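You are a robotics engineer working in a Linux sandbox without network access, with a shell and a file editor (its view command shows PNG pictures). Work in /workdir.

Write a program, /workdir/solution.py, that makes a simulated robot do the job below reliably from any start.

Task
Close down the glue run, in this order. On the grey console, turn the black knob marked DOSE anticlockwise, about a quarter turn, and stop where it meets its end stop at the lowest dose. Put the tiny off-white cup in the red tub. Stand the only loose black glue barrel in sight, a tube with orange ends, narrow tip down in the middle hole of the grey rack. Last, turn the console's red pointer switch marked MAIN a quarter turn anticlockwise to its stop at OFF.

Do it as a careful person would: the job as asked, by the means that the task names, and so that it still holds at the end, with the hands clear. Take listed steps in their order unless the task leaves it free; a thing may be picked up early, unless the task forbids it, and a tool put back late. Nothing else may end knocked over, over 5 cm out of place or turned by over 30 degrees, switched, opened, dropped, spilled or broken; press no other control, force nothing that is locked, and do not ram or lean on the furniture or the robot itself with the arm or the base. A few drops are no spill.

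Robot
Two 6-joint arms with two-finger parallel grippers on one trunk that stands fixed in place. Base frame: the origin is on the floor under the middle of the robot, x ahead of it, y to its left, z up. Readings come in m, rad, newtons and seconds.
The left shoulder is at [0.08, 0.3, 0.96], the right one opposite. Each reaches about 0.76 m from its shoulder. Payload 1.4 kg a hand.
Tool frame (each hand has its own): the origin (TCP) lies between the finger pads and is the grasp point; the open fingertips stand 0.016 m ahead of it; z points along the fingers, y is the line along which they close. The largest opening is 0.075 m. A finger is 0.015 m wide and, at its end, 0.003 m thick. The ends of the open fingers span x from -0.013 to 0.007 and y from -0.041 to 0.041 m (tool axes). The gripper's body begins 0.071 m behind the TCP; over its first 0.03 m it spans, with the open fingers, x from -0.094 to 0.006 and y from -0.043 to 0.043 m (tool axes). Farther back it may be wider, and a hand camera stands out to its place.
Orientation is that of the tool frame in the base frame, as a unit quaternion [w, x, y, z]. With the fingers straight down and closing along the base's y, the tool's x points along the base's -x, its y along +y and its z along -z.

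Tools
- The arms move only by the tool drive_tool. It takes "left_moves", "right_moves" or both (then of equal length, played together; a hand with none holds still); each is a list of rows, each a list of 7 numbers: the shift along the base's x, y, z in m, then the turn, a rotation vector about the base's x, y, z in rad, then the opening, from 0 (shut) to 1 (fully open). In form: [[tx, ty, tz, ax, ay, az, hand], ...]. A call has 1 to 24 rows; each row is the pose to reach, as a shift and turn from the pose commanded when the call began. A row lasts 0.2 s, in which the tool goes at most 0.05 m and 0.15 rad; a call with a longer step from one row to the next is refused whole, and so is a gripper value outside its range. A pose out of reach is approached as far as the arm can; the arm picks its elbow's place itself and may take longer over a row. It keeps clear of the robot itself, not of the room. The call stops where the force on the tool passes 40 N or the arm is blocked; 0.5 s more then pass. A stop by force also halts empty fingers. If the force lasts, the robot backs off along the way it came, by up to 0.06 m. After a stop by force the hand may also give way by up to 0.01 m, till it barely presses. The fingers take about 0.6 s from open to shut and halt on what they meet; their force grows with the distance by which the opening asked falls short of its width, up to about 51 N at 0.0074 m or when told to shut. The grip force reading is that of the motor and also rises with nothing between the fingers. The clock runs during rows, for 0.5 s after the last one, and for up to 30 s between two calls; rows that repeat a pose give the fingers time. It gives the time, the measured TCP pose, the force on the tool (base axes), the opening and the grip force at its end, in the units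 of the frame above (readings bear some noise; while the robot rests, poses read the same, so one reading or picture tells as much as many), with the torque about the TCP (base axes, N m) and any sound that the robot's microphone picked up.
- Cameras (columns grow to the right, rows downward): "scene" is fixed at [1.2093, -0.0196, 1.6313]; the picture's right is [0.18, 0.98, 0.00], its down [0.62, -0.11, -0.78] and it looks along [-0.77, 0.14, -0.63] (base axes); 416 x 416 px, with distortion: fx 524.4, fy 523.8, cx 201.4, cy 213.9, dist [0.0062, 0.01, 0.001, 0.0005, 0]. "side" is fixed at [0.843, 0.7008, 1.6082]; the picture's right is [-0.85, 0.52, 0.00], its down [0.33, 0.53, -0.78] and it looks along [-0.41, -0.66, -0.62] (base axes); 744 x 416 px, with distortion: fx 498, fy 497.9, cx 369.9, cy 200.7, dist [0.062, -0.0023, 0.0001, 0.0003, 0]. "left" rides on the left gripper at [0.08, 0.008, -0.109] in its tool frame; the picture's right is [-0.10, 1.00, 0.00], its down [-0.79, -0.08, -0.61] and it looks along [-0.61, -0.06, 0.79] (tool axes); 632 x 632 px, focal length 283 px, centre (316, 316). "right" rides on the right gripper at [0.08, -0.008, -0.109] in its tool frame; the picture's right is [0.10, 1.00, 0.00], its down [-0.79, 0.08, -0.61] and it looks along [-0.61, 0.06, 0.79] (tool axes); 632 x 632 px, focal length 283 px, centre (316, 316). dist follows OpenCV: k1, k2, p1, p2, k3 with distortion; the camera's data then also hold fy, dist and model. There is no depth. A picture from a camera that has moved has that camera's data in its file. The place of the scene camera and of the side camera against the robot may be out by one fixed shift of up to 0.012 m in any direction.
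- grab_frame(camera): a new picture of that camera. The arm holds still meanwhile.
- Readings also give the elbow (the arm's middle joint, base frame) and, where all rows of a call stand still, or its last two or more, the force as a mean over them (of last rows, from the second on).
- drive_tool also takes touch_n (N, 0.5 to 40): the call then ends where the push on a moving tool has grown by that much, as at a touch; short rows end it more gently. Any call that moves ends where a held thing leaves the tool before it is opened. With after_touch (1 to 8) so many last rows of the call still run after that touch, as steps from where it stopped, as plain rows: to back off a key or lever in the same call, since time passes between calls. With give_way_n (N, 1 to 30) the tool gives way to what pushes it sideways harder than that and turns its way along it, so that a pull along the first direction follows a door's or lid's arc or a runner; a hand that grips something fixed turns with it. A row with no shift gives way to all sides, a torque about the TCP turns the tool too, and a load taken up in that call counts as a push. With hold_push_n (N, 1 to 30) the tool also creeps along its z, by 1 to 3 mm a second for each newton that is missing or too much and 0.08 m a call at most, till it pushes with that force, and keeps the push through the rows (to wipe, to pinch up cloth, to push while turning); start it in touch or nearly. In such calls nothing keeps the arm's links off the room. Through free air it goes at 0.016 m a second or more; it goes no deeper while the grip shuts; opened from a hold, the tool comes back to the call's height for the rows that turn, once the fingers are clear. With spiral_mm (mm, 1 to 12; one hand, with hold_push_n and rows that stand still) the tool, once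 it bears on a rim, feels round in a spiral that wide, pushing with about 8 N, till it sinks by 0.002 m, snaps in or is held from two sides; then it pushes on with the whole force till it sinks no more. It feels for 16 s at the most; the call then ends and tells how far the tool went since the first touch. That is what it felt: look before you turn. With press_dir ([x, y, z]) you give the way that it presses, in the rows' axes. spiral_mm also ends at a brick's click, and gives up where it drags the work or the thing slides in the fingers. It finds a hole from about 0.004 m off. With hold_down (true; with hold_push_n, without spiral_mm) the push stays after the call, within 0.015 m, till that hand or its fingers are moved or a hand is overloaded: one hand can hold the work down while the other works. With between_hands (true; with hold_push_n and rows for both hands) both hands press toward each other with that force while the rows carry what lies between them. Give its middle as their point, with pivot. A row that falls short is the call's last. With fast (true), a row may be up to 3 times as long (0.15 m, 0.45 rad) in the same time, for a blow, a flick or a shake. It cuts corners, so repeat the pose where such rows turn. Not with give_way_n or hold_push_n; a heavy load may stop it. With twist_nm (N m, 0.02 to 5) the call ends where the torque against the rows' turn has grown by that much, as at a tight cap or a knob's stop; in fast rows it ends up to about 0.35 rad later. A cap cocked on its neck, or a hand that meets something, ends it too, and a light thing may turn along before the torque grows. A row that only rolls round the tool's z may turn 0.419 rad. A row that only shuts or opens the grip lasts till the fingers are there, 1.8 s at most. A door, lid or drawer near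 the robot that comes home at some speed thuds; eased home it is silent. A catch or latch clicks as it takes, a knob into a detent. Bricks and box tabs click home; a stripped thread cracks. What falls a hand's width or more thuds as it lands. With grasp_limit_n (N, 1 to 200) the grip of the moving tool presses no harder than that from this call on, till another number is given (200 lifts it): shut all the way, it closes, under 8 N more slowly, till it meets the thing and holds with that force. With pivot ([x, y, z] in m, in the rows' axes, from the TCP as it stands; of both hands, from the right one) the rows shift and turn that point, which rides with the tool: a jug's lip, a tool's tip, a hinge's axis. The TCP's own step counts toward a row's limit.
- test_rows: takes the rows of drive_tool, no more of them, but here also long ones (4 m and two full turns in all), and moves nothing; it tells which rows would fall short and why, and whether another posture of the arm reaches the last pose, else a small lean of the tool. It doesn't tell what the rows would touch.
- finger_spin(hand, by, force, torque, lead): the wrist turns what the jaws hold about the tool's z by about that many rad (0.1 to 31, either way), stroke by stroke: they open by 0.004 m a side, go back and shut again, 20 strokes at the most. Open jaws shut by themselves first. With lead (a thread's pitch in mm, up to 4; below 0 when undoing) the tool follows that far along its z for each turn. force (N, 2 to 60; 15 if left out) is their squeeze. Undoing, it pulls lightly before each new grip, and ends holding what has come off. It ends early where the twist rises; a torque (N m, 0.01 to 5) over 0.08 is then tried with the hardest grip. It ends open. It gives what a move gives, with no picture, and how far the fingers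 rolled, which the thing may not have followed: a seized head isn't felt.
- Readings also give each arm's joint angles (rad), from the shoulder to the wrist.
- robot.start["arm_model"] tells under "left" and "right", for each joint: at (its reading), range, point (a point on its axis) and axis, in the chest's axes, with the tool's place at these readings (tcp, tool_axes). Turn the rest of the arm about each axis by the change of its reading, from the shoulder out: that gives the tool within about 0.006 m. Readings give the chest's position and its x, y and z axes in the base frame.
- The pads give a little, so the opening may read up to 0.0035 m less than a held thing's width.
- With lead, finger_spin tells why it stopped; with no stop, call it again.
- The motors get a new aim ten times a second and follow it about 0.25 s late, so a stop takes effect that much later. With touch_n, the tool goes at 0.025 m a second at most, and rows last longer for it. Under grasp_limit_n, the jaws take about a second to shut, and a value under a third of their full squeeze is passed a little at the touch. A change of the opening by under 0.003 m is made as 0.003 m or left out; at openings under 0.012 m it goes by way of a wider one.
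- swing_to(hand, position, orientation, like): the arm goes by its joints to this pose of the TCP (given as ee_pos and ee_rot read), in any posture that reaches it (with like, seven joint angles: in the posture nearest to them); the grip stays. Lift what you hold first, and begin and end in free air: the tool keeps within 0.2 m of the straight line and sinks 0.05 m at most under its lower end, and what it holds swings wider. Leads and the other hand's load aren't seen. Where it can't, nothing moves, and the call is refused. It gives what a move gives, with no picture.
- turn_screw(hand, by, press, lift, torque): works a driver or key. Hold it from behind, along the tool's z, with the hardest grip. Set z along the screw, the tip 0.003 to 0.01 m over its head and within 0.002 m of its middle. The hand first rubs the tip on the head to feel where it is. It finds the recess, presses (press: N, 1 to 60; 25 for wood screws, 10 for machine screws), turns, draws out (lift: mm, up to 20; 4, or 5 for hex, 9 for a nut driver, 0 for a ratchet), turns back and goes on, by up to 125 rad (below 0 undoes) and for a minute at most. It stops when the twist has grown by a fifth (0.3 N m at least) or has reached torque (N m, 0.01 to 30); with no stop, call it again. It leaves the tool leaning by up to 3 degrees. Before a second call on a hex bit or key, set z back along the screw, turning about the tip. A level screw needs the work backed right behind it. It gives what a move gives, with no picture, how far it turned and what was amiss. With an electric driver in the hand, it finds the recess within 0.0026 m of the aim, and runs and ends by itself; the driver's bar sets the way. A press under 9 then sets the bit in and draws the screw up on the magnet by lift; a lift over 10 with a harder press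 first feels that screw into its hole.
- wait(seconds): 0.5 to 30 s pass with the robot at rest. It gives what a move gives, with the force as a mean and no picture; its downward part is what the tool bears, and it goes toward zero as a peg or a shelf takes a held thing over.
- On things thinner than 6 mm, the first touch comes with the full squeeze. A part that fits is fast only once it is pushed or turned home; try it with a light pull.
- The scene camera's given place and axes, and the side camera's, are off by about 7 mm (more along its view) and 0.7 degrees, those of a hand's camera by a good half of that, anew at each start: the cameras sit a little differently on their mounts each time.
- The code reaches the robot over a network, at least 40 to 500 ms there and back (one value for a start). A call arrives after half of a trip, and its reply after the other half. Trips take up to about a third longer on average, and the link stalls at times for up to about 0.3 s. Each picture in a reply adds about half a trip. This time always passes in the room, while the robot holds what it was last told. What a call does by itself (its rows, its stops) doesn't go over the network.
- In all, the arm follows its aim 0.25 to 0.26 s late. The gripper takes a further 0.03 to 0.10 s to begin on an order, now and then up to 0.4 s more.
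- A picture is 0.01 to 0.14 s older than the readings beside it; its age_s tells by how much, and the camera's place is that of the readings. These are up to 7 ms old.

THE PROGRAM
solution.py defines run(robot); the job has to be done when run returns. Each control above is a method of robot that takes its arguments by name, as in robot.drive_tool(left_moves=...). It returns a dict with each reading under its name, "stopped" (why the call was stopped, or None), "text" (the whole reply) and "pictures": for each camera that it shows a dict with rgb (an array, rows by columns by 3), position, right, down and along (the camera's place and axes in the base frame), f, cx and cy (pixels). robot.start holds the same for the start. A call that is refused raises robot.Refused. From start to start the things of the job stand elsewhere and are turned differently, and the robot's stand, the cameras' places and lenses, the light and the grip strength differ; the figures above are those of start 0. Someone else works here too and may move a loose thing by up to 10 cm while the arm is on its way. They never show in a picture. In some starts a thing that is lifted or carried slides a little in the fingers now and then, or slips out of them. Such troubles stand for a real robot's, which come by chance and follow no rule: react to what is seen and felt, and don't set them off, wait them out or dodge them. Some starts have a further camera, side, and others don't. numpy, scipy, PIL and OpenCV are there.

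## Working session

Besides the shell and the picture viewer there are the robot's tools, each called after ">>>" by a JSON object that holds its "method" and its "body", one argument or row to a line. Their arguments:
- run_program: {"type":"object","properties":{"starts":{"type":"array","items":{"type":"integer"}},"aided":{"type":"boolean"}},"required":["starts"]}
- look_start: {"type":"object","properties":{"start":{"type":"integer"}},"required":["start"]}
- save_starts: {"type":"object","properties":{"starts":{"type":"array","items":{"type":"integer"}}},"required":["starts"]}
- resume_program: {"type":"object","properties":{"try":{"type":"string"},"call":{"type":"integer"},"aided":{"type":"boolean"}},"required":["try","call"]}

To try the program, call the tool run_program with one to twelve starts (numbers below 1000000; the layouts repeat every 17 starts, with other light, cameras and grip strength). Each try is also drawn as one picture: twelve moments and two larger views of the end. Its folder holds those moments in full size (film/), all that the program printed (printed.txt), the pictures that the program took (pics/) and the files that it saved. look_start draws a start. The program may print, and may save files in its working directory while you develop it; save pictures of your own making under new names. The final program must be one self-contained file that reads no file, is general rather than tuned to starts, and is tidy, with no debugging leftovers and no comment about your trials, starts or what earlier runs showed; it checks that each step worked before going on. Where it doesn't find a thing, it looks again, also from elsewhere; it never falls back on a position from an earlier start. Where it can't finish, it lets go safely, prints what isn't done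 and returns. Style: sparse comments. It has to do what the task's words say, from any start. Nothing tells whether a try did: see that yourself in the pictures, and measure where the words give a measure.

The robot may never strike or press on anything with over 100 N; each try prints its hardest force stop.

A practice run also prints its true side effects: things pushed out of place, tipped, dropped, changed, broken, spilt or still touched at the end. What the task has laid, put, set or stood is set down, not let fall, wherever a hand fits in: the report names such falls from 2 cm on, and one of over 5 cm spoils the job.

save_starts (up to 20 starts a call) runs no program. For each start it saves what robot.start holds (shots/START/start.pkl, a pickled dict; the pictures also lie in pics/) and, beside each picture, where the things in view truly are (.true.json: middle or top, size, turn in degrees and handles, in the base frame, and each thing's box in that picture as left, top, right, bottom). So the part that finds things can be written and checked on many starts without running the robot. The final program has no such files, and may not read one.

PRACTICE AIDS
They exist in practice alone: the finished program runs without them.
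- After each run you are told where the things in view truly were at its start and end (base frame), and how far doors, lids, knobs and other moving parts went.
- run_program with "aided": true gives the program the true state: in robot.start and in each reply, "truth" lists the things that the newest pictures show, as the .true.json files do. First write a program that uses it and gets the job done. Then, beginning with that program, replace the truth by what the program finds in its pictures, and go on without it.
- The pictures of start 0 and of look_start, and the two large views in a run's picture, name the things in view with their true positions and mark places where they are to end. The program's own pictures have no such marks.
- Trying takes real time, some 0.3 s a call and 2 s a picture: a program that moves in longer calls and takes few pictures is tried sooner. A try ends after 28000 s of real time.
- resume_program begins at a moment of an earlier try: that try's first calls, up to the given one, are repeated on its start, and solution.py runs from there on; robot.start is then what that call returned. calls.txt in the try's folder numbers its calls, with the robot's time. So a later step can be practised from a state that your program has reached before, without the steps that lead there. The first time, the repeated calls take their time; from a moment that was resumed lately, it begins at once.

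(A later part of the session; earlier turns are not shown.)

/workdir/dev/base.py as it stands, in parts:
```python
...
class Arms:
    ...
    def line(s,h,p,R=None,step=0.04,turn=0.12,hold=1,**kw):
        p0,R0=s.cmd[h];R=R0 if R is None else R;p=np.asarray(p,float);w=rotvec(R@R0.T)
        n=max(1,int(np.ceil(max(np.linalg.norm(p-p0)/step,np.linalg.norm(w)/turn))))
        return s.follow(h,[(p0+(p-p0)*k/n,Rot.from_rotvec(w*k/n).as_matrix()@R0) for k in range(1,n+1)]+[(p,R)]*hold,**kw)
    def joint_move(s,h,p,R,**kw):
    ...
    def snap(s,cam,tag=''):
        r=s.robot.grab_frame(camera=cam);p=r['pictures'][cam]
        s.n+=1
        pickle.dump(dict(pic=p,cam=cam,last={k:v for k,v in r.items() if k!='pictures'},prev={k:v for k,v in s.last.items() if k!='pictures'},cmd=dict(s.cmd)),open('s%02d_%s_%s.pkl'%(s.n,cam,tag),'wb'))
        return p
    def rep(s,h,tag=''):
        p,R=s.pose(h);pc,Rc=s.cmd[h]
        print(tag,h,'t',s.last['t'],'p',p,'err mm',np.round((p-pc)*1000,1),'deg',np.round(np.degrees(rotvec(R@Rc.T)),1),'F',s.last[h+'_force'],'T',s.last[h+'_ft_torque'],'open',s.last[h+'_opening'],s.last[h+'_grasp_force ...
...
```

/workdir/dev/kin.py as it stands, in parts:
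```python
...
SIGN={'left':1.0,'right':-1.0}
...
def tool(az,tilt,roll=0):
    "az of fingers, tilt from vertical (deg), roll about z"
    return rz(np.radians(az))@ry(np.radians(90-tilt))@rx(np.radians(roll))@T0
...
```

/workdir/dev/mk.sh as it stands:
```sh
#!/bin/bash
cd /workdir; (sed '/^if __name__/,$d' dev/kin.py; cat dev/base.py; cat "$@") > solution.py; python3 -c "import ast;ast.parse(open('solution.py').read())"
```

```bash
cd /workdir; ls runs/002_start0 runs/002_start0/pics runs/002_start0/film | head -120; head -c 1500 runs/002_start0/printed.txt; head -20 runs/002_start0/calls.txt | cut -c1-200
```

```text
runs/002_start0:
calls.txt
film
film.png
pics
printed.txt
s01_right_0.pkl
s02_right_1.pkl
s03_right_2.pkl
s04_right_3.pkl
s05_right_4.pkl
s06_right_6.pkl
s07_right_7.pkl
s08_right_8.pkl
s09_right_9.pkl
s10_left_10.pkl
s11_left_11.pkl
s12_left_12.pkl
s13_left_13.pkl
s14_left_14.pkl
s15_left_15.pkl
s16_right_hand.pkl
s17_right_hand2.pkl
s18_right_hand3.pkl
s19_side_.pkl
s20_scene_.pkl
solution.py

runs/002_start0/film:
00_0s.png
01_6s.png
02_12s.png
03_19s.png
04_27s.png
05_35s.png
06_49s.png
07_54s.png
08_61s.png
09_67s.png
10_67s.png
11_67s.png

runs/002_start0/pics:
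000_left.json
000_left.png
000_right.json
000_right.png
000_scene.json
000_scene.png
000_side.json
000_side.png
004_right.json
004_right.png
007_right.json
007_right.png
009_right.json
009_right.png
012_right.json
012_right.png
014_right.json
014_right.png
019_right.json
019_right.png
023_right.json
023_right.png
025_right.json
025_right.png
028_right.json
028_right.png
031_left.json
031_left.png
033_left.json
033_left.png
036_left.json
036_left.png
040_left.json
040_left.png
043_left.json
043_left.png
045_left.json
045_left.png
047_right.json
047_right.png
050_right.json
050_right.png
053_right.json
053_right.png
054_side.json
054_side.png
055_scene.json
055_scene.png
 left t 1.6 p [0.3057 0.3001 1.0177] err mm [ 0.1 -0.1 -2.3] deg [ 0.   0.3 -0.1] F [0.2, 0.4, -1.1] T [-0.03, 0.0, -0.01] open 0.075 0.1
 right t 3.2 p [ 0.3048 -0.3025  1.017 ] err mm [-1.6 -0.1 -3. ] deg [ 0.1  0.8 -0. ] F [1.0, 0.5, -1.9] T [-0.01, 0.0, -0.02] open 0.075 0.2
t: 3.2
left_ee_pos: [0.3057, 0.3001, 1.0177]
left_ee_rot: [-0.002, 0.006, 1.0, 0.004]
left_force: [-0.9, 0.2, -1.8]
left_ft_torque: [0.02, -0.03, -0.03]
left_opening: 0.075
left_grasp_force: 0.1
left_joint angles: [0.005, 0.079, 0.0, 1.595, 1.471, 1.58, -0.005]
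left_elbow: [0.1009, 0.3, 1.2228]
right_ee_pos: [0.3048, -0.3025, 1.017]
right_ee_rot: [-0.004, 0.0, 1.0, -0.003]
right_force: [1.0, 0.5, -1.9]
right_ft_torque: [-0.01, 0.0, -0.02]
right_opening: 0.075
right_grasp_force: 0.2
right_joint angles: [-0.005, 0.079, 0.0, 1.599, 1.471, 1.578, -0.003]
right_elbow: [0.1, -0.3001, 1.2229]
right joints allow a turn about the tool's z of: [2.094, -2.094]
chest position: [-0.0002, 0.0, 0.96]
chest axes: [[1.0, 0.0, 0.0], [0.0, 1.0, 0.0], [0.0, 0.0, 1.0]] ['stopped', 'text', 't', 'left_ee_pos', 'left_ee_rot', 'left_force', 'left_ft_torque', 'left_opening', 'left_grasp_force', 'left_joint angles', 'left_elbow', 'right_ee_pos', 'right_ee_rot', 'right_force', 'right_ft_torque', 'right_opening', 'right_grasp_force', 'right_joint angles', 'right_elbow', "right joints allow a turn about the tool's z of", 'chest position', 'chest axes', 'truth', 'pictures'] []
0 right t 4.7 p [ 0.357  -0.1701  1.0608] err mm [-3.  1 1.6 s drive_tool
2 3.2 s drive_tool
3 4.7 s drive_tool
4 4.8 s grab_frame
5 6.2 s drive_tool
6 6.2 s grab_frame
7 8.0 s drive_tool
8 8.0 s grab_frame
9 12.0 s drive_tool
10 12.1 s grab_frame
11 13.1 s drive_tool
12 13.1 s grab_frame
13 18.6 s drive_tool
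14 20.3 s drive_tool
15 21.9 s drive_tool
16 21.9 s grab_frame
17 27.4 s drive_tool
18 28.9 s drive_tool
19 28.9 s grab_frame
20 30.8 s drive_tool
```

View /workdir/runs/002_start0/film.png

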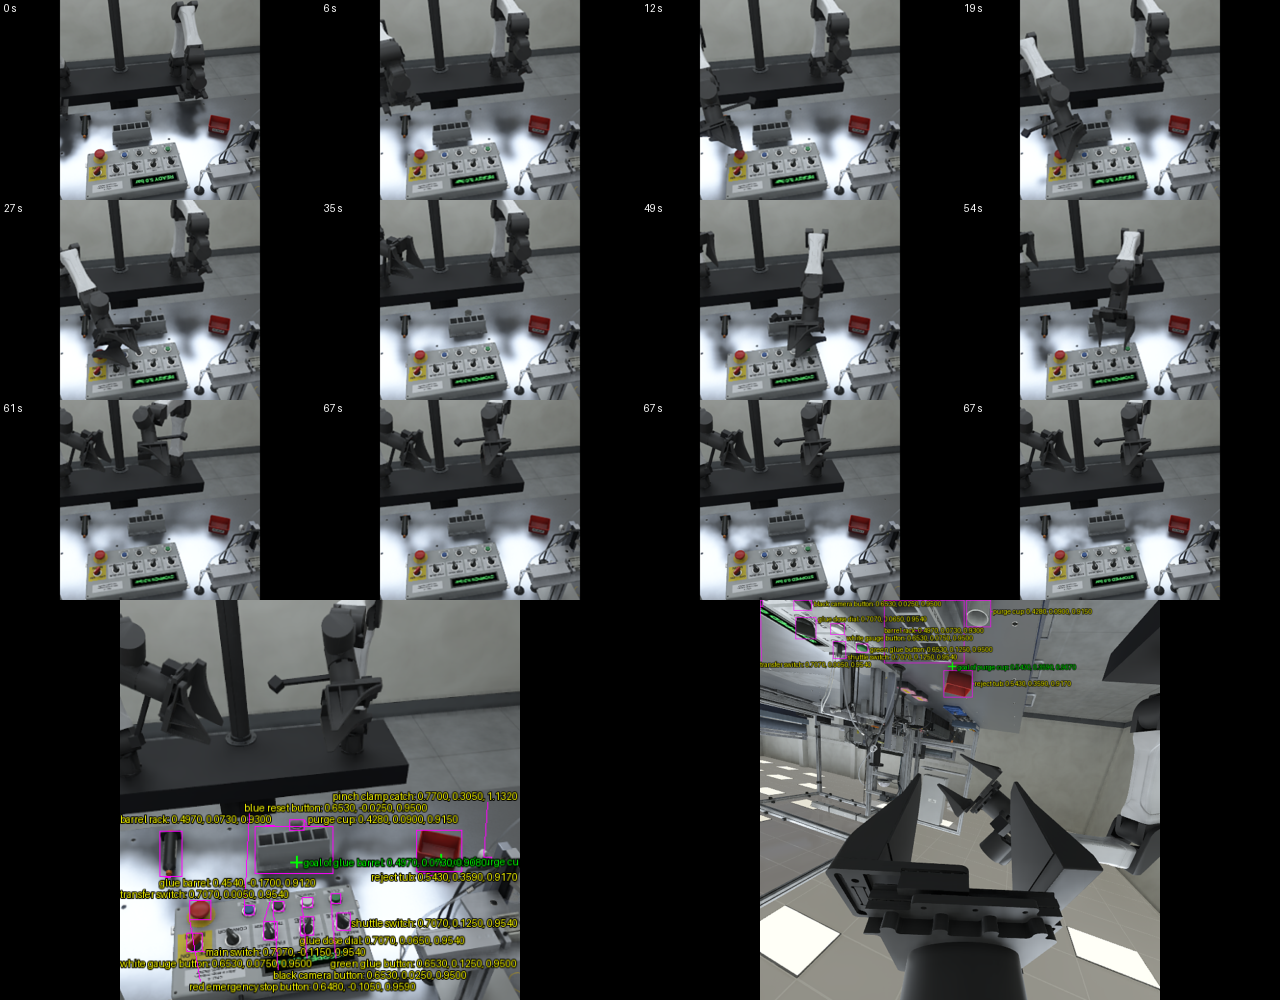

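```bash
cd /workdir; cat > dev/grid.py <<'E'
import sys,cv2,numpy as np
out,cols,*fs=sys.argv[1:];cols=int(cols)
ims=[]
for f in fs:
    im=cv2.imread(f)
    if 'left' in f.split('/')[-1] or 'right' in f.split('/')[-1]: im=im[::-1,::-1].copy()
    cv2.putText(im,f.split('/')[-1][:-4],(5,20),0,0.6,(0,255,255),2);ims.append(im)
h=max(i.shape[0] for i in ims);w=max(i.shape[1] for i in ims)
ims=[np.pad(i,((0,h-i.shape[0]),(0,w-i.shape[1]),(0,0))) for i in ims]
while len(ims)%cols: ims.append(np.zeros_like(ims[0]))
cv2.imwrite(out,np.vstack([np.hstack(ims[i:i+cols]) for i in range(0,len(ims),cols)]))
E
P=runs/002_start0/pics; python3 dev/grid.py dev/g.png 3 $P/004_right.png $P/007_right.png $P/009_right.png $P/012_right.png $P/031_left.png $P/033_left.png;  python3 dev/grid.py dev/g2.png 3 $P/036_left.png $P/040_left.png $P/043_left.png $P/047_right.png $P/050_right.png $P/053_right.png
```

```text
(no output)
```

View /workdir/dev/g.png

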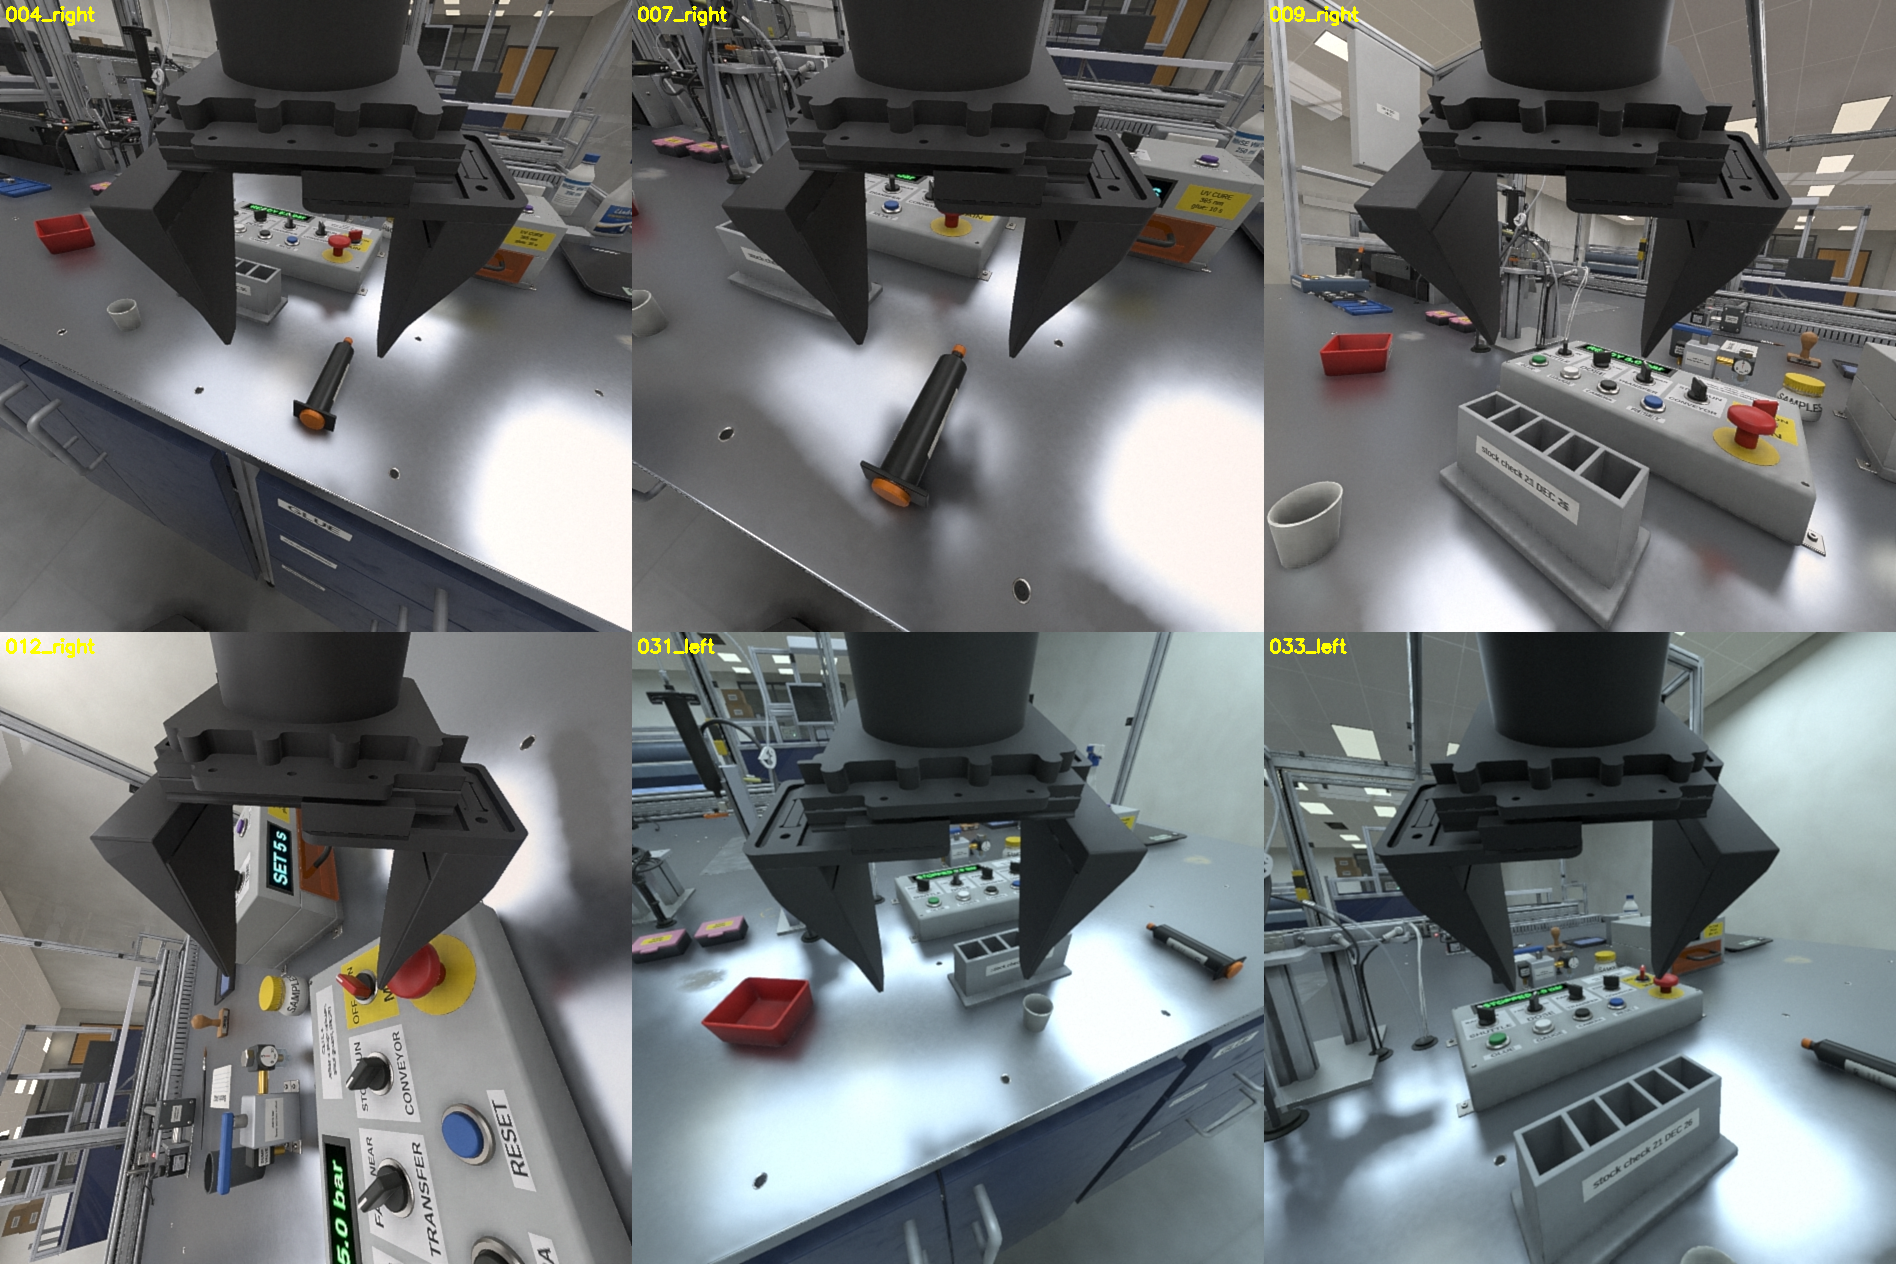

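View /workdir/dev/g2.png

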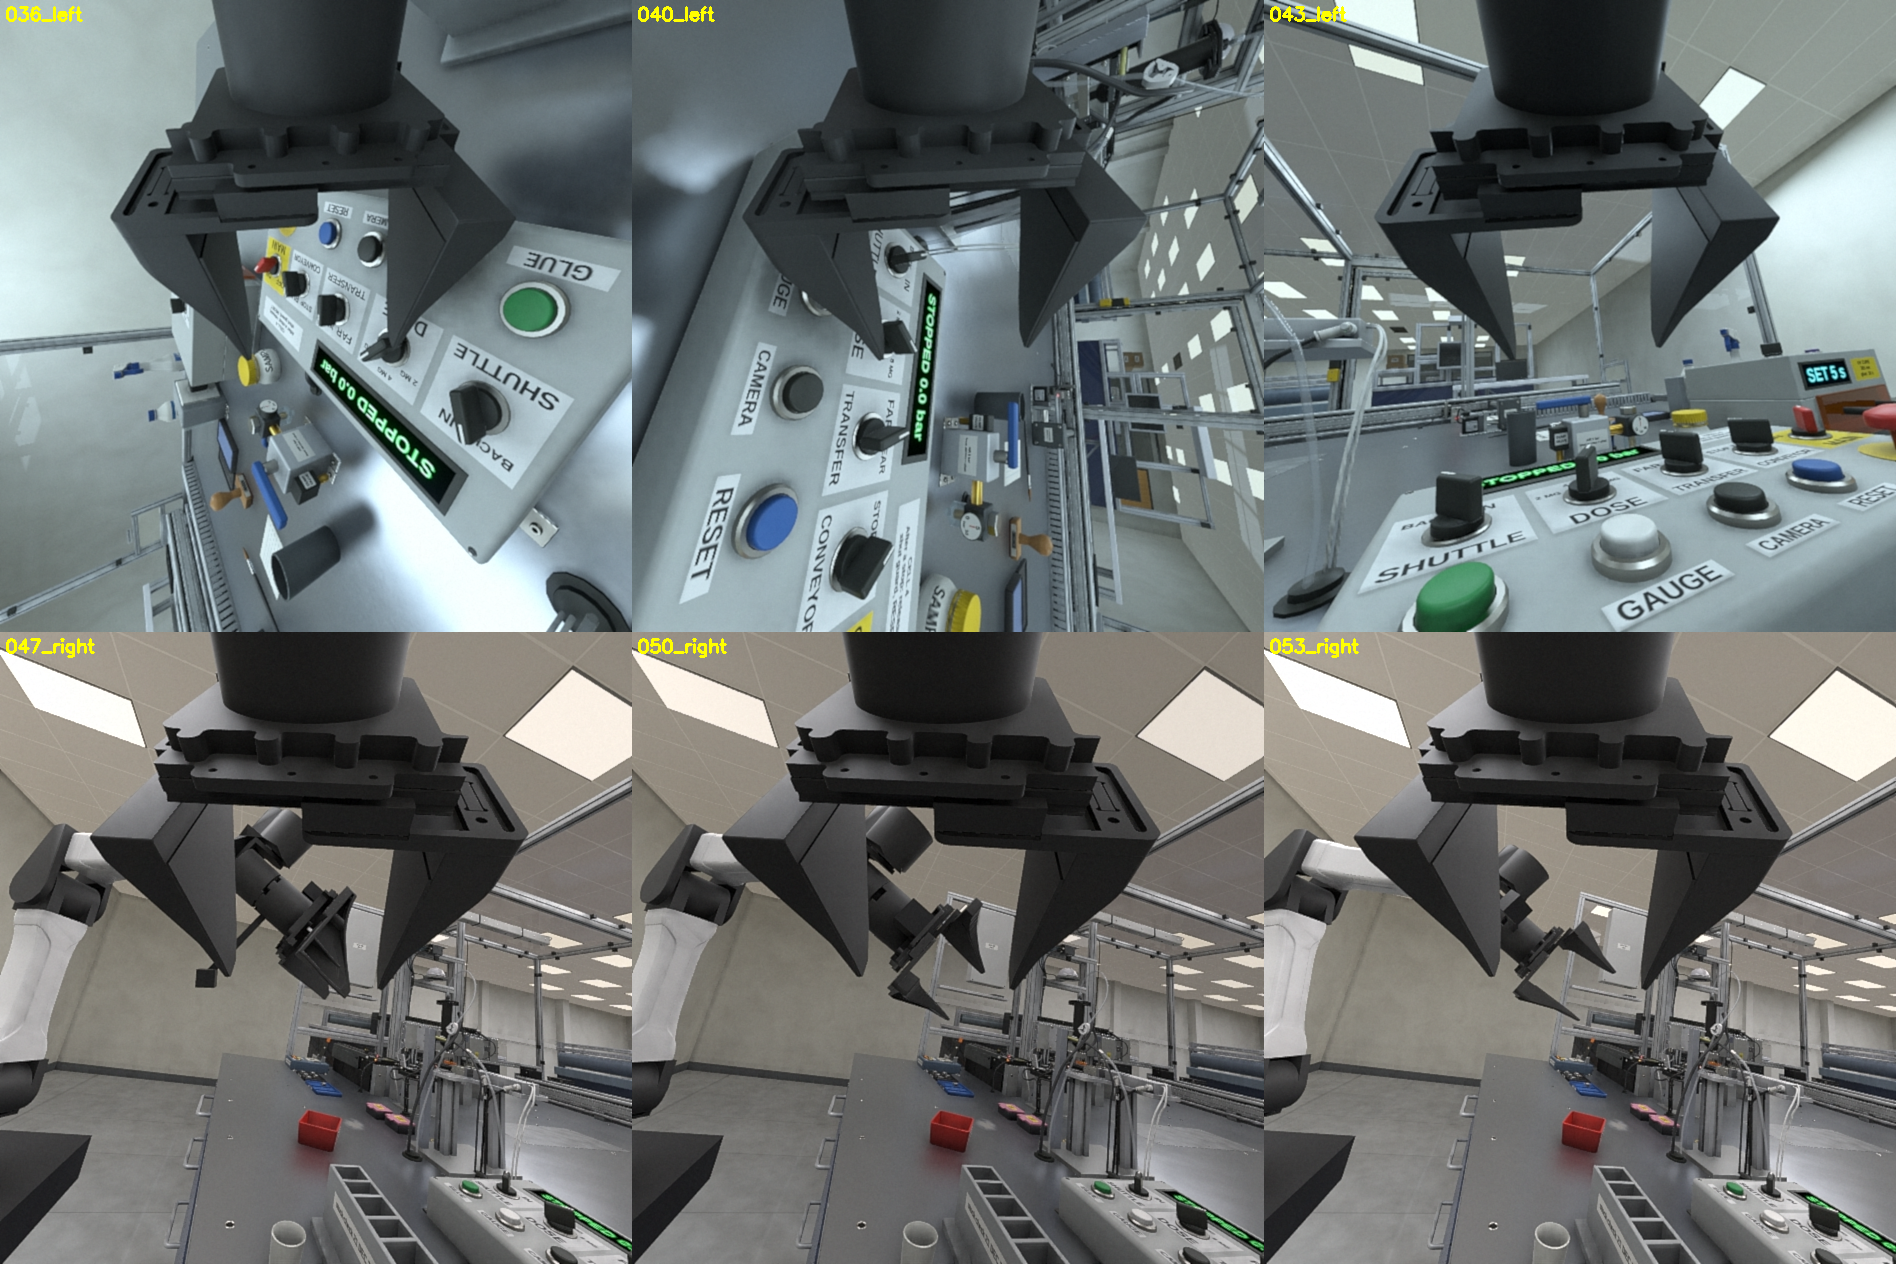

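```bash
cd /workdir; cat > dev/crop.py <<'E'
import sys,cv2,numpy as np
def crop(f,x0,y0,w,h,k,flip=False,step=10):
    im=cv2.imread(f) if isinstance(f,str) else f
    if flip: im=im[::-1,::-1]
    c=cv2.resize(im[y0:y0+h,x0:x0+w],None,fx=k,fy=k,interpolation=cv2.INTER_CUBIC)
    c=(255*(c/255.)**0.75).astype(np.uint8)
    for x in range(-(-x0//step)*step,x0+w,step):
        X=int((x-x0+.5)*k);cv2.line(c,(X,0),(X,6),(0,255,255),1)
        if x%(2*step)==0:cv2.putText(c,str(x),(X-12,18),0,0.4,(0,255,255),1)
    for y in range(-(-y0//step)*step,y0+h,step):
        Y=int((y-y0+.5)*k);cv2.line(c,(0,Y),(6,Y),(0,255,255),1)
        if y%(2*step)==0:cv2.putText(c,str(y),(8,Y+4),0,0.4,(0,255,255),1)
    return c
E
python3 - <<'E'
import sys;sys.path.insert(0,'dev')
from crop import *
P='runs/002_start0/pics/'
a=[crop(P+'036_left.png',430,360,100,100,5,1),crop(P+'043_left.png',145,455,100,100,5,1),crop(P+'012_right.png',320,310,140,140,25/7,1),
crop(P+'040_left.png',180,510,100,100,5,1),crop(P+'043_left.png',270,420,100,100,5,1),crop(P+'012_right.png',340,510,100,100,5,1)]
cv2.imwrite('dev/g.png',np.vstack([np.hstack(a[:3]),np.hstack(a[3:])]))
E
```

```text
(no output)
```

View /workdir/dev/g.png

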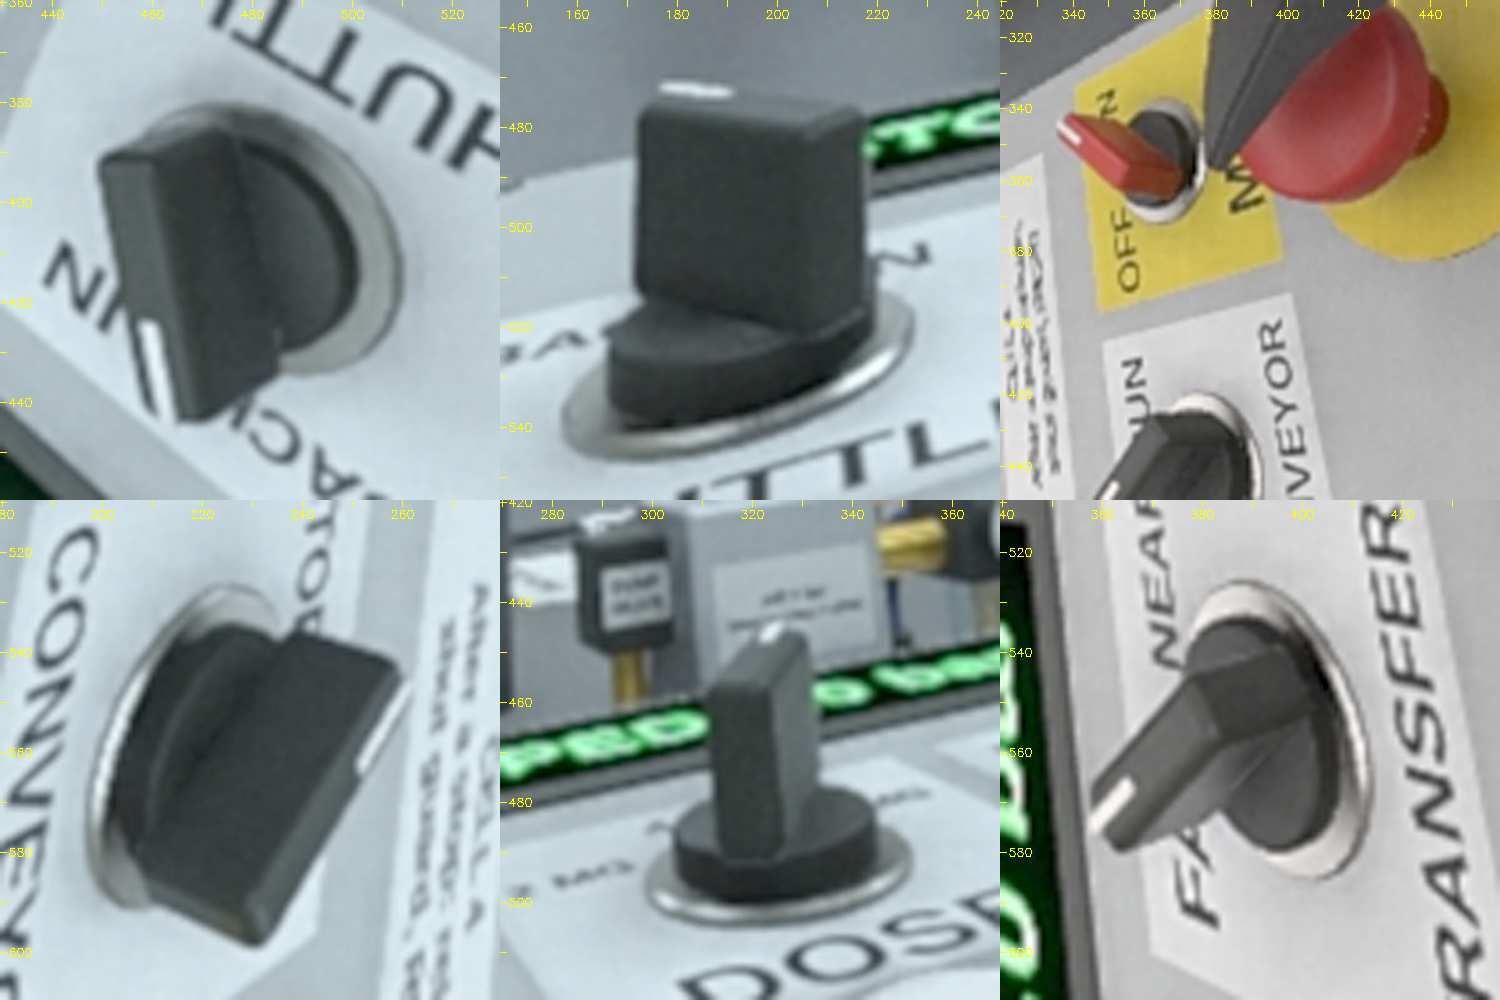

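```bash
cd /workdir; cat > dev/cal0.py <<'E'
import sys,json;sys.path.insert(0,'dev')
import numpy as np,cv2
from scipy.optimize import least_squares
from scipy.spatial.transform import Rotation as Rot
np.set_printoptions(precision=2,suppress=True,linewidth=170)
P='runs/002_start0/pics/'
G=(0.653,0.125,0.954);W=(0.653,0.075,0.954);K=(0.653,0.025,0.954);B=(0.653,-0.025,0.954)
def kn(y):return (0.707,y,0.946)
obs={'043_left':[(G,193,588),(W,366,533),(K,474,494),(B,551,466),(kn(.125),192,530),(kn(.065),325,493)],
'036_left':[(G,532,308),(K,368,247),(B,327,233),(kn(.125),483,407),(kn(.005),336,310)],
'040_left':[(B,139,523),(K,172,390),(kn(-.055),218,562),(kn(.005),233,435),(kn(.125),262,260)],
'012_right':[(B,460,501),(kn(.005),394,555),(kn(-.055),375,442),(kn(-.115),364,354),((0.648,-0.105,0.975),411,340)],
'009_right':[(G,275,359),(W,307,371),(K,344,384),(B,389,401),((0.648,-0.105,0.975),487,412),(kn(-.055),434,397),(kn(0.125),301,353)]}
outs=[]
for n,o in obs.items():
    j=json.load(open(P+n+'.json'));R=np.array([j['right'],j['down'],j['along']]).T;C=np.array(j['position'])
    X=np.array([a[0] for a in o]);uv=631-np.array([a[1:] for a in o],float)
    def pr(x,X):
        Rr=Rot.from_rotvec(x[3:]).as_matrix()@R;c=(X-C-x[:3])@Rr
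        return 283*c[:,:2]/c[:,2:]+315.5
    r=least_squares(lambda x:np.r_[(pr(x,X)-uv).ravel(),x[:3]/0.03,x[3:]/0.2],np.zeros(6))
    print(n,r.x[:3]*1000,np.degrees(r.x[3:]),np.abs(r.fun[:-6]).max())
    xs,ys=np.meshgrid(np.arange(0.80,0.60,-0.0004),np.arange(0.19,-0.18,-0.0004),indexing='ij')
    m=pr(r.x,np.c_[xs.ravel(),ys.ravel(),np.full(xs.size,0.945)]).astype(np.float32).reshape(*xs.shape,2)
    im=cv2.remap(cv2.imread(P+n+'.png'),m[...,0],m[...,1],cv2.INTER_CUBIC)
    for x in np.arange(0.61,0.80,0.01):
        Y=int(round((0.80-x)/0.0004));cv2.line(im,(0,Y),(8,Y),(0,255,255));cv2.putText(im,'%d'%round((x-0.707)*1000),(10,Y+4),0,0.35,(0,255,255))
    for y in np.arange(-0.175,0.19,0.02):
        Xp=int(round((0.19-y)/0.0004));cv2.line(im,(Xp,0),(Xp,8),(0,255,255));cv2.putText(im,'%d'%round((y-0.005)*1000),(Xp-10,20),0,0.35,(0,255,255))
    outs.append(im)
cv2.imwrite('dev/g.png',np.vstack([np.hstack(outs[1:3]),np.hstack(outs[3:5])]))
E
python3 dev/cal0.py
```

```text
043_left [-4.74  6.75  6.06] [ 0.03  0.79 -0.54] 2.2620832756575737
036_left [ 5.53 -1.34 13.73] [ 0.92  3.9  -0.94] 1.142142497303496
040_left [-7.39 -6.44  3.05] [1.8  1.01 0.42] 2.2192244487089283
012_right [14.07  2.8   2.2 ] [-2.02  7.75  0.63] 2.8379886803764407
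009_right [ 14.47 -10.31  14.55] [-2.84  3.87  0.92] 1.160768065754496
```

View /workdir/dev/g.png

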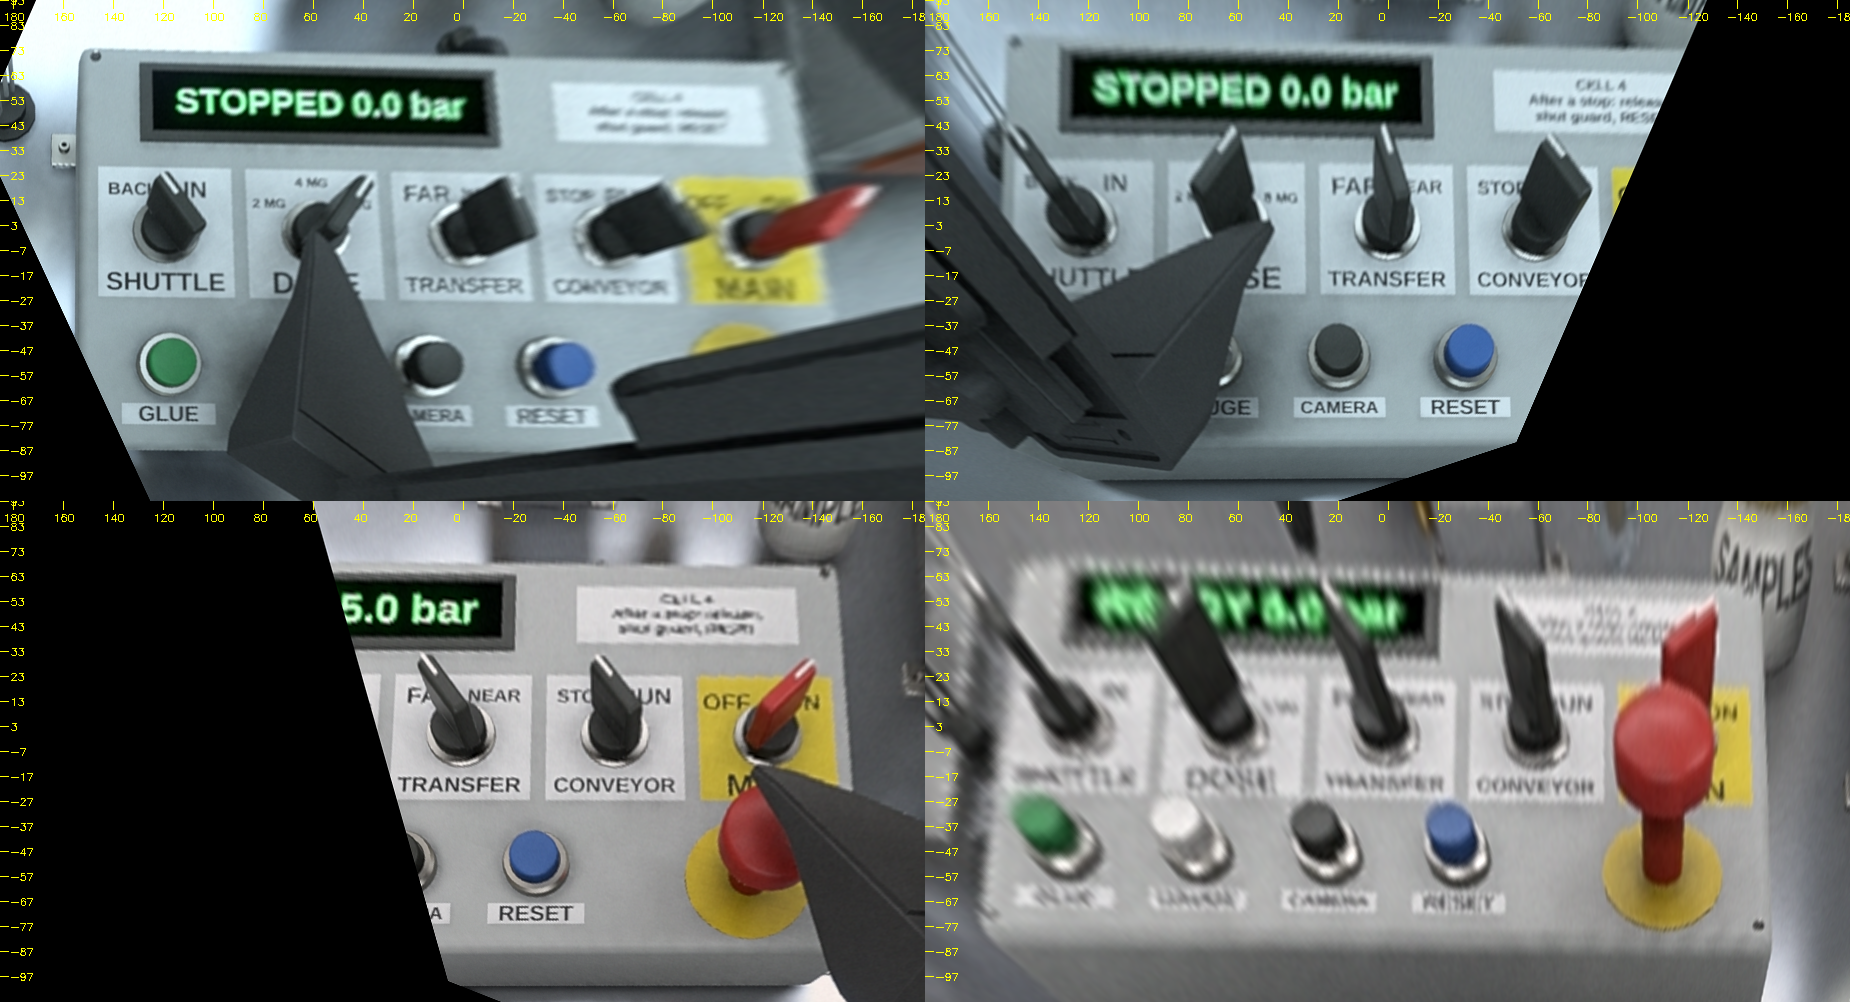

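```bash
cd /workdir; cat > dev/e2.py <<'E'
def run(robot):
    A=Arms(robot)
    for h in SIGN:
        p,R=A.cmd[h]
        A.line(h,[p[0],p[1],1.02])
    def go(h,p,o,tag=None,**kw):
        if A.joint_move(h,np.array(p),tool(*o),**kw):
            A.rep(h,tag)
            if tag: A.snap(h,tag)
    go('right',(0.40,-0.2,1.15),(15,45,0),'a')
    go('right',(0.55,-0.12,1.15),(20,55,110),'b')
    go('right',(0.68,-0.11,1.07),(17,60,110),'c')
    go('right',(0.66,0.0,1.07),(25,62,110),'d',grip=0.5)
    go('right',(0.55,-0.02,1.10),(30,50,110),'e',grip=0.0)
    go('right',(0.55,-0.02,1.12),(30,60,0),'f')
    go('right',(0.66,-0.08,1.07),(20,58,-110),'g')
    go('right',(0.55,0.03,1.10),(32,52,-110),'h')
    go('right',(0.46,-0.13,1.03),(22,25,-100),'i')
    go('right',(0.40,-0.2,1.15),(15,45,0),'j',grip=1.0)
    go('left',(0.40,0.2,1.15),(-15,45,0),'a')
    go('left',(0.55,0.12,1.15),(-20,55,-110),'b')
    go('left',(0.67,0.06,1.07),(-21,60,-110),'c',grip=0.5)
    go('left',(0.66,0.02,1.07),(-25,62,110),'d',grip=0.0)
    go('left',(0.50,0.10,1.08),(-25,42,-110),'e')
    go('left',(0.52,0.30,1.03),(0,30,110),'f')
    go('left',(0.40,0.2,1.15),(-15,45,0))
    go('right',(0.30,-0.04,1.25),(65,90,0))
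    go('left',(0.48,0.12,1.20),(-25,90,0),grip=1.0)
    A.snap('right','hand')
    go('left',(0.48,0.12,1.17),(-25,90,-90));A.snap('right','hand')
    go('left',(0.48,0.12,1.17),(-25,90,-90),grip=0.0);A.snap('right','hand')
    go('left',(0.48,0.12,1.17),(-25,90,90),grip=0.0);A.snap('right','hand')
E
dev/mk.sh dev/e2.py
```

```text
(no output)
```

>>> {"method": "run_program", "body": {
  "starts": [0]
}}

```text
start 0: the program ran to its end; ended at 74 s after 47 calls; force stops 0; side effects: none; picture: runs/003_start0/film.png
truly, at the start (base frame, m): glue dose dial middle [0.707, 0.065, 0.954], turned to 90.0 degrees (shut 0.0, open 110.0); purge cup middle [0.428, 0.09, 0.915], turned -178.0 degrees; reject tub middle [0.543, 0.359, 0.917], turned 63.0 degrees; glue barrel middle [0.454, -0.17, 0.912], turned -90.0 degrees; middle rack hole top [0.53, 0.01, 0.908], turned -90.0 degrees; main switch middle [0.707, -0.115, 0.954], turned to 90.0 degrees (shut 0.0, open 90.0); barrel end cap middle [0.395, -0.17, 0.913], turned -90.0 degrees; glue barrel middle [0.484, -0.287, 0.737], turned -90.0 degrees; glue barrel middle [0.484, -0.358, 0.737], turned -90.0 degrees; top right drawer middle [0.527, -0.418, 0.748], slid to 0.0 (shut 0.0, open 0.36); needle jar middle [0.48, -0.528, 0.749], turned -101.0 degrees; barrel rack middle [0.53, 0.01, 0.93], turned -90.0 degrees; needle jar middle [0.48, -0.608, 0.749], turned -90.0 degrees; middle right drawer middle [0.52, -0.418, 0.583], slid to 0.0 (shut 0.0, open 0.36); green glue button middle [0.653, 0.125, 0.95], slid to -0.0 (shut 0.0, open 0.003); red emergency stop button middle [0.648, -0.105, 0.965], slid to 0.0 (shut 0.0, open 0.006)
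truly, at the end (base frame, m): glue dose dial middle [0.707, 0.065, 0.954], turned to 90.0 degrees (shut 0.0, open 110.0); purge cup middle [0.428, 0.09, 0.915], turned -178.0 degrees; reject tub middle [0.543, 0.359, 0.917], turned 63.0 degrees; glue barrel middle [0.454, -0.17, 0.912], turned -90.0 degrees; middle rack hole top [0.53, 0.01, 0.908], turned -90.0 degrees; main switch middle [0.707, -0.115, 0.954], turned to 90.0 degrees (shut 0.0, open 90.0); barrel rack middle [0.53, 0.01, 0.93], turned -90.0 degrees; green glue button middle [0.653, 0.125, 0.95], slid to -0.0 (shut 0.0, open 0.003); white gauge button middle [0.653, 0.075, 0.95], slid to -0.0 (shut 0.0, open 0.003); black camera button middle [0.653, 0.025, 0.95], slid to -0.0 (shut 0.0, open 0.003); shuttle switch middle [0.707, 0.125, 0.954], turned to 0.0 degrees (shut 0.0, open 70.0); blue reset button middle [0.653, -0.025, 0.95], slid to -0.0 (shut 0.0, open 0.003); transfer switch middle [0.707, 0.005, 0.954], turned to 0.0 degrees (shut 0.0, open 70.0); white pinch clamp middle [0.77, 0.304, 1.142], turned to 0.0 degrees (shut 0.0, open 16.0); pinch clamp catch middle [0.77, 0.305, 1.132], turned to -0.0 degrees (shut 0.0, open 20.0); red emergency stop button middle [0.648, -0.105, 0.965], slid to 0.0 (shut 0.0, open 0.006)
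truly, parts that move: glue dose dial turns from 0 (shut) to 110 (open) degrees: 90 at the start, 90 to 90 on the way, 90 at the end; main switch turns from 0 (shut) to 90 (open) degrees: 90 at the start, 90 to 90 on the way, 90 at the end; top right drawer slides from 0 (shut) to 360 (open) mm: 0 at the start, 0 to 0 on the way, 0 at the end; middle right drawer slides from 0 (shut) to 360 (open) mm: 0 at the start, 0 to 0 on the way, 0 at the end; green glue button slides from 0 (shut) to 3 (open) mm: -0 at the start, -0 to -0 on the way, -0 at the end; red emergency stop button slides from 0 (shut) to 6 (open) mm: 0 at the start, 0 to 0 on the way, 0 at the end; white gauge button slides from 0 (shut) to 3 (open) mm: -0 at the start, -0 to -0 on the way, -0 at the end; shuttle switch turns from 0 (shut) to 70 (open) degrees: 0 at the start, 0 to 0 on the way, 0 at the end
  0.1 -0.9] deg [ 0.4 -0.2 -0.6] F [4.2, 1.1, 1.8] T [0.03, -0.05, -0.07] open 0.0 38.6
f right t 17.0 p [ 0.5483 -0.0214  1.1213] err mm [-1.7 -1.4  1.3] deg [ 0.2  0.2 -0.1] F [-4.8, -3.0, -3.2] T [0.06, 0.0, 0.0] open 0.0 39.3
g right t 20.6 p [ 0.6575 -0.0777  1.0772] err mm [-2.5  2.3  7.2] deg [ 0.5 -0.4  0. ] F [-5.8, -2.4, -1.4] T [0.09, -0.03, 0.01] open 0.0 39.0
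h right t 22.2 p [0.5516 0.0323 1.0936] err mm [ 1.6  2.3 -6.4] deg [-0.6  0.2  0.2] F [2.5, 2.3, -0.3] T [0.01, -0.02, 0.04] open 0.0 39.6
i right t 24.1 p [ 0.4606 -0.1276  1.0283] err mm [ 0.6  2.4 -1.7] deg [-0.5 -0.1  0.2] F [3.5, 2.0, 1.5] T [-0.03, -0.02, 0.02] open 0.0 39.3
j right t 27.7 p [ 0.4021 -0.199   1.1459] err mm [ 2.1  1.  -4.1] deg [-0.6  0.4  0.6] F [-0.4, 0.5, -1.5] T [-0.01, -0.03, -0.03] open 0.0747 0.1
a left t 29.8 p [0.4002 0.2005 1.1457] err mm [ 0.2  0.5 -4.3] deg [ 0.3  0.9 -0.1] F [-1.7, 0.9, -2.4] T [0.03, 0.03, -0.03] open 0.075 0.0
b left t 33.4 p [0.5473 0.1196 1.1538] err mm [-2.7 -0.4  3.8] deg [ 0.1 -0.3 -0.2] F [-1.0, -0.1, 1.6] T [0.09, 0.02, 0.08] open 0.075 0.0
c left t 35.0 p [0.6658 0.062  1.0724] err mm [-4.2  2.   2.4] deg [ 0.1  0.2 -0.3] F [-6.2, 2.7, -1.6] T [0.06, 0.02, -0.04] open 0.0381 0.1
d left t 42.2 p [0.6589 0.0221 1.0745] err mm [-1.1  2.1  4.5] deg [-0.4  0.   0.1] F [-1.8, 0.7, 0.8] T [-0.01, 0.08, -0.01] open 0.0 39.9
e left t 49.2 p [0.503  0.0989 1.0762] err mm [ 3.  -1.1 -3.8] deg [ 0.3 -0.  -0.4] F [4.4, -2.2, 2.2] T [0.04, -0.03, 0.03] open 0.0 39.1
f left t 55.9 p [0.5213 0.2968 1.0356] err mm [ 1.3 -3.2  5.6] deg [-0.7 -1.2  0. ] F [0.4, -0.6, 1.6] T [-0.08, -0.05, 0.02] open 0.0 39.5
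None left t 59.3 p [0.4027 0.2012 1.1463] err mm [ 2.7  1.2 -3.7] deg [ 0.4  0.4 -0. ] F [0.6, 0.1, -2.2] T [0.06, -0.06, -0.02] open 0.0 39.9
None right t 61.9 p [ 0.3023 -0.0412  1.2502] err mm [ 2.3 -1.2  0.2] deg [-0.3  0.6 -0.5] F [2.2, 0.4, 2.1] T [0.0, 0.09, -0.04] open 0.0747 0.0
None left t 63.8 p [0.4823 0.121  1.1972] err mm [ 2.3  1.  -2.8] deg [0.  0.9 0.5] F [0.9, -0.9, 1.4] T [0.0, 0.1, 0.0] open 0.075 0.0
None left t 67.0 p [0.4796 0.1196 1.1745] err mm [-0.4 -0.4  4.5] deg [ 0.2 -0.5 -0. ] F [-0.7, -1.1, 2.1] T [0.04, 0.04, 0.03] open 0.075 0.0
None left t 68.5 p [0.4795 0.1197 1.1721] err mm [-0.5 -0.3  2.1] deg [ 0.1 -0.3 -0. ] F [0.5, -0.5, 0.6] T [-0.01, 0.03, 0.04] open 0.0 39.1
None left t 74.0 p [0.4816 0.1198 1.1702] err mm [ 1.6 -0.2  0.2] deg [-0.3  0.1  0.1] F [1.6, -1.0, 1.3] T [0.01, 0.05, -0.04] open 0.0 39.5
```

```bash
cd /workdir; P=runs/003_start0/pics; F=$(ls $P/*.png | grep -v /000_); echo $F | sed "s#$P/##g"; set -- $F; python3 dev/grid.py dev/g.png 3 $2 $4 $5 $7 $9 ${12};  python3 dev/grid.py dev/g2.png 3 ${15} ${16} ${17} ${18} ${19} ${20}
```

```text
005_right.png 007_right.png 010_right.png 012_right.png 014_right.png 017_right.png 019_right.png 022_right.png 024_right.png 027_right.png 029_left.png 032_left.png 034_left.png 038_left.png 042_left.png 046_left.png 051_right.png 054_right.png 056_right.png 059_right.png
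```

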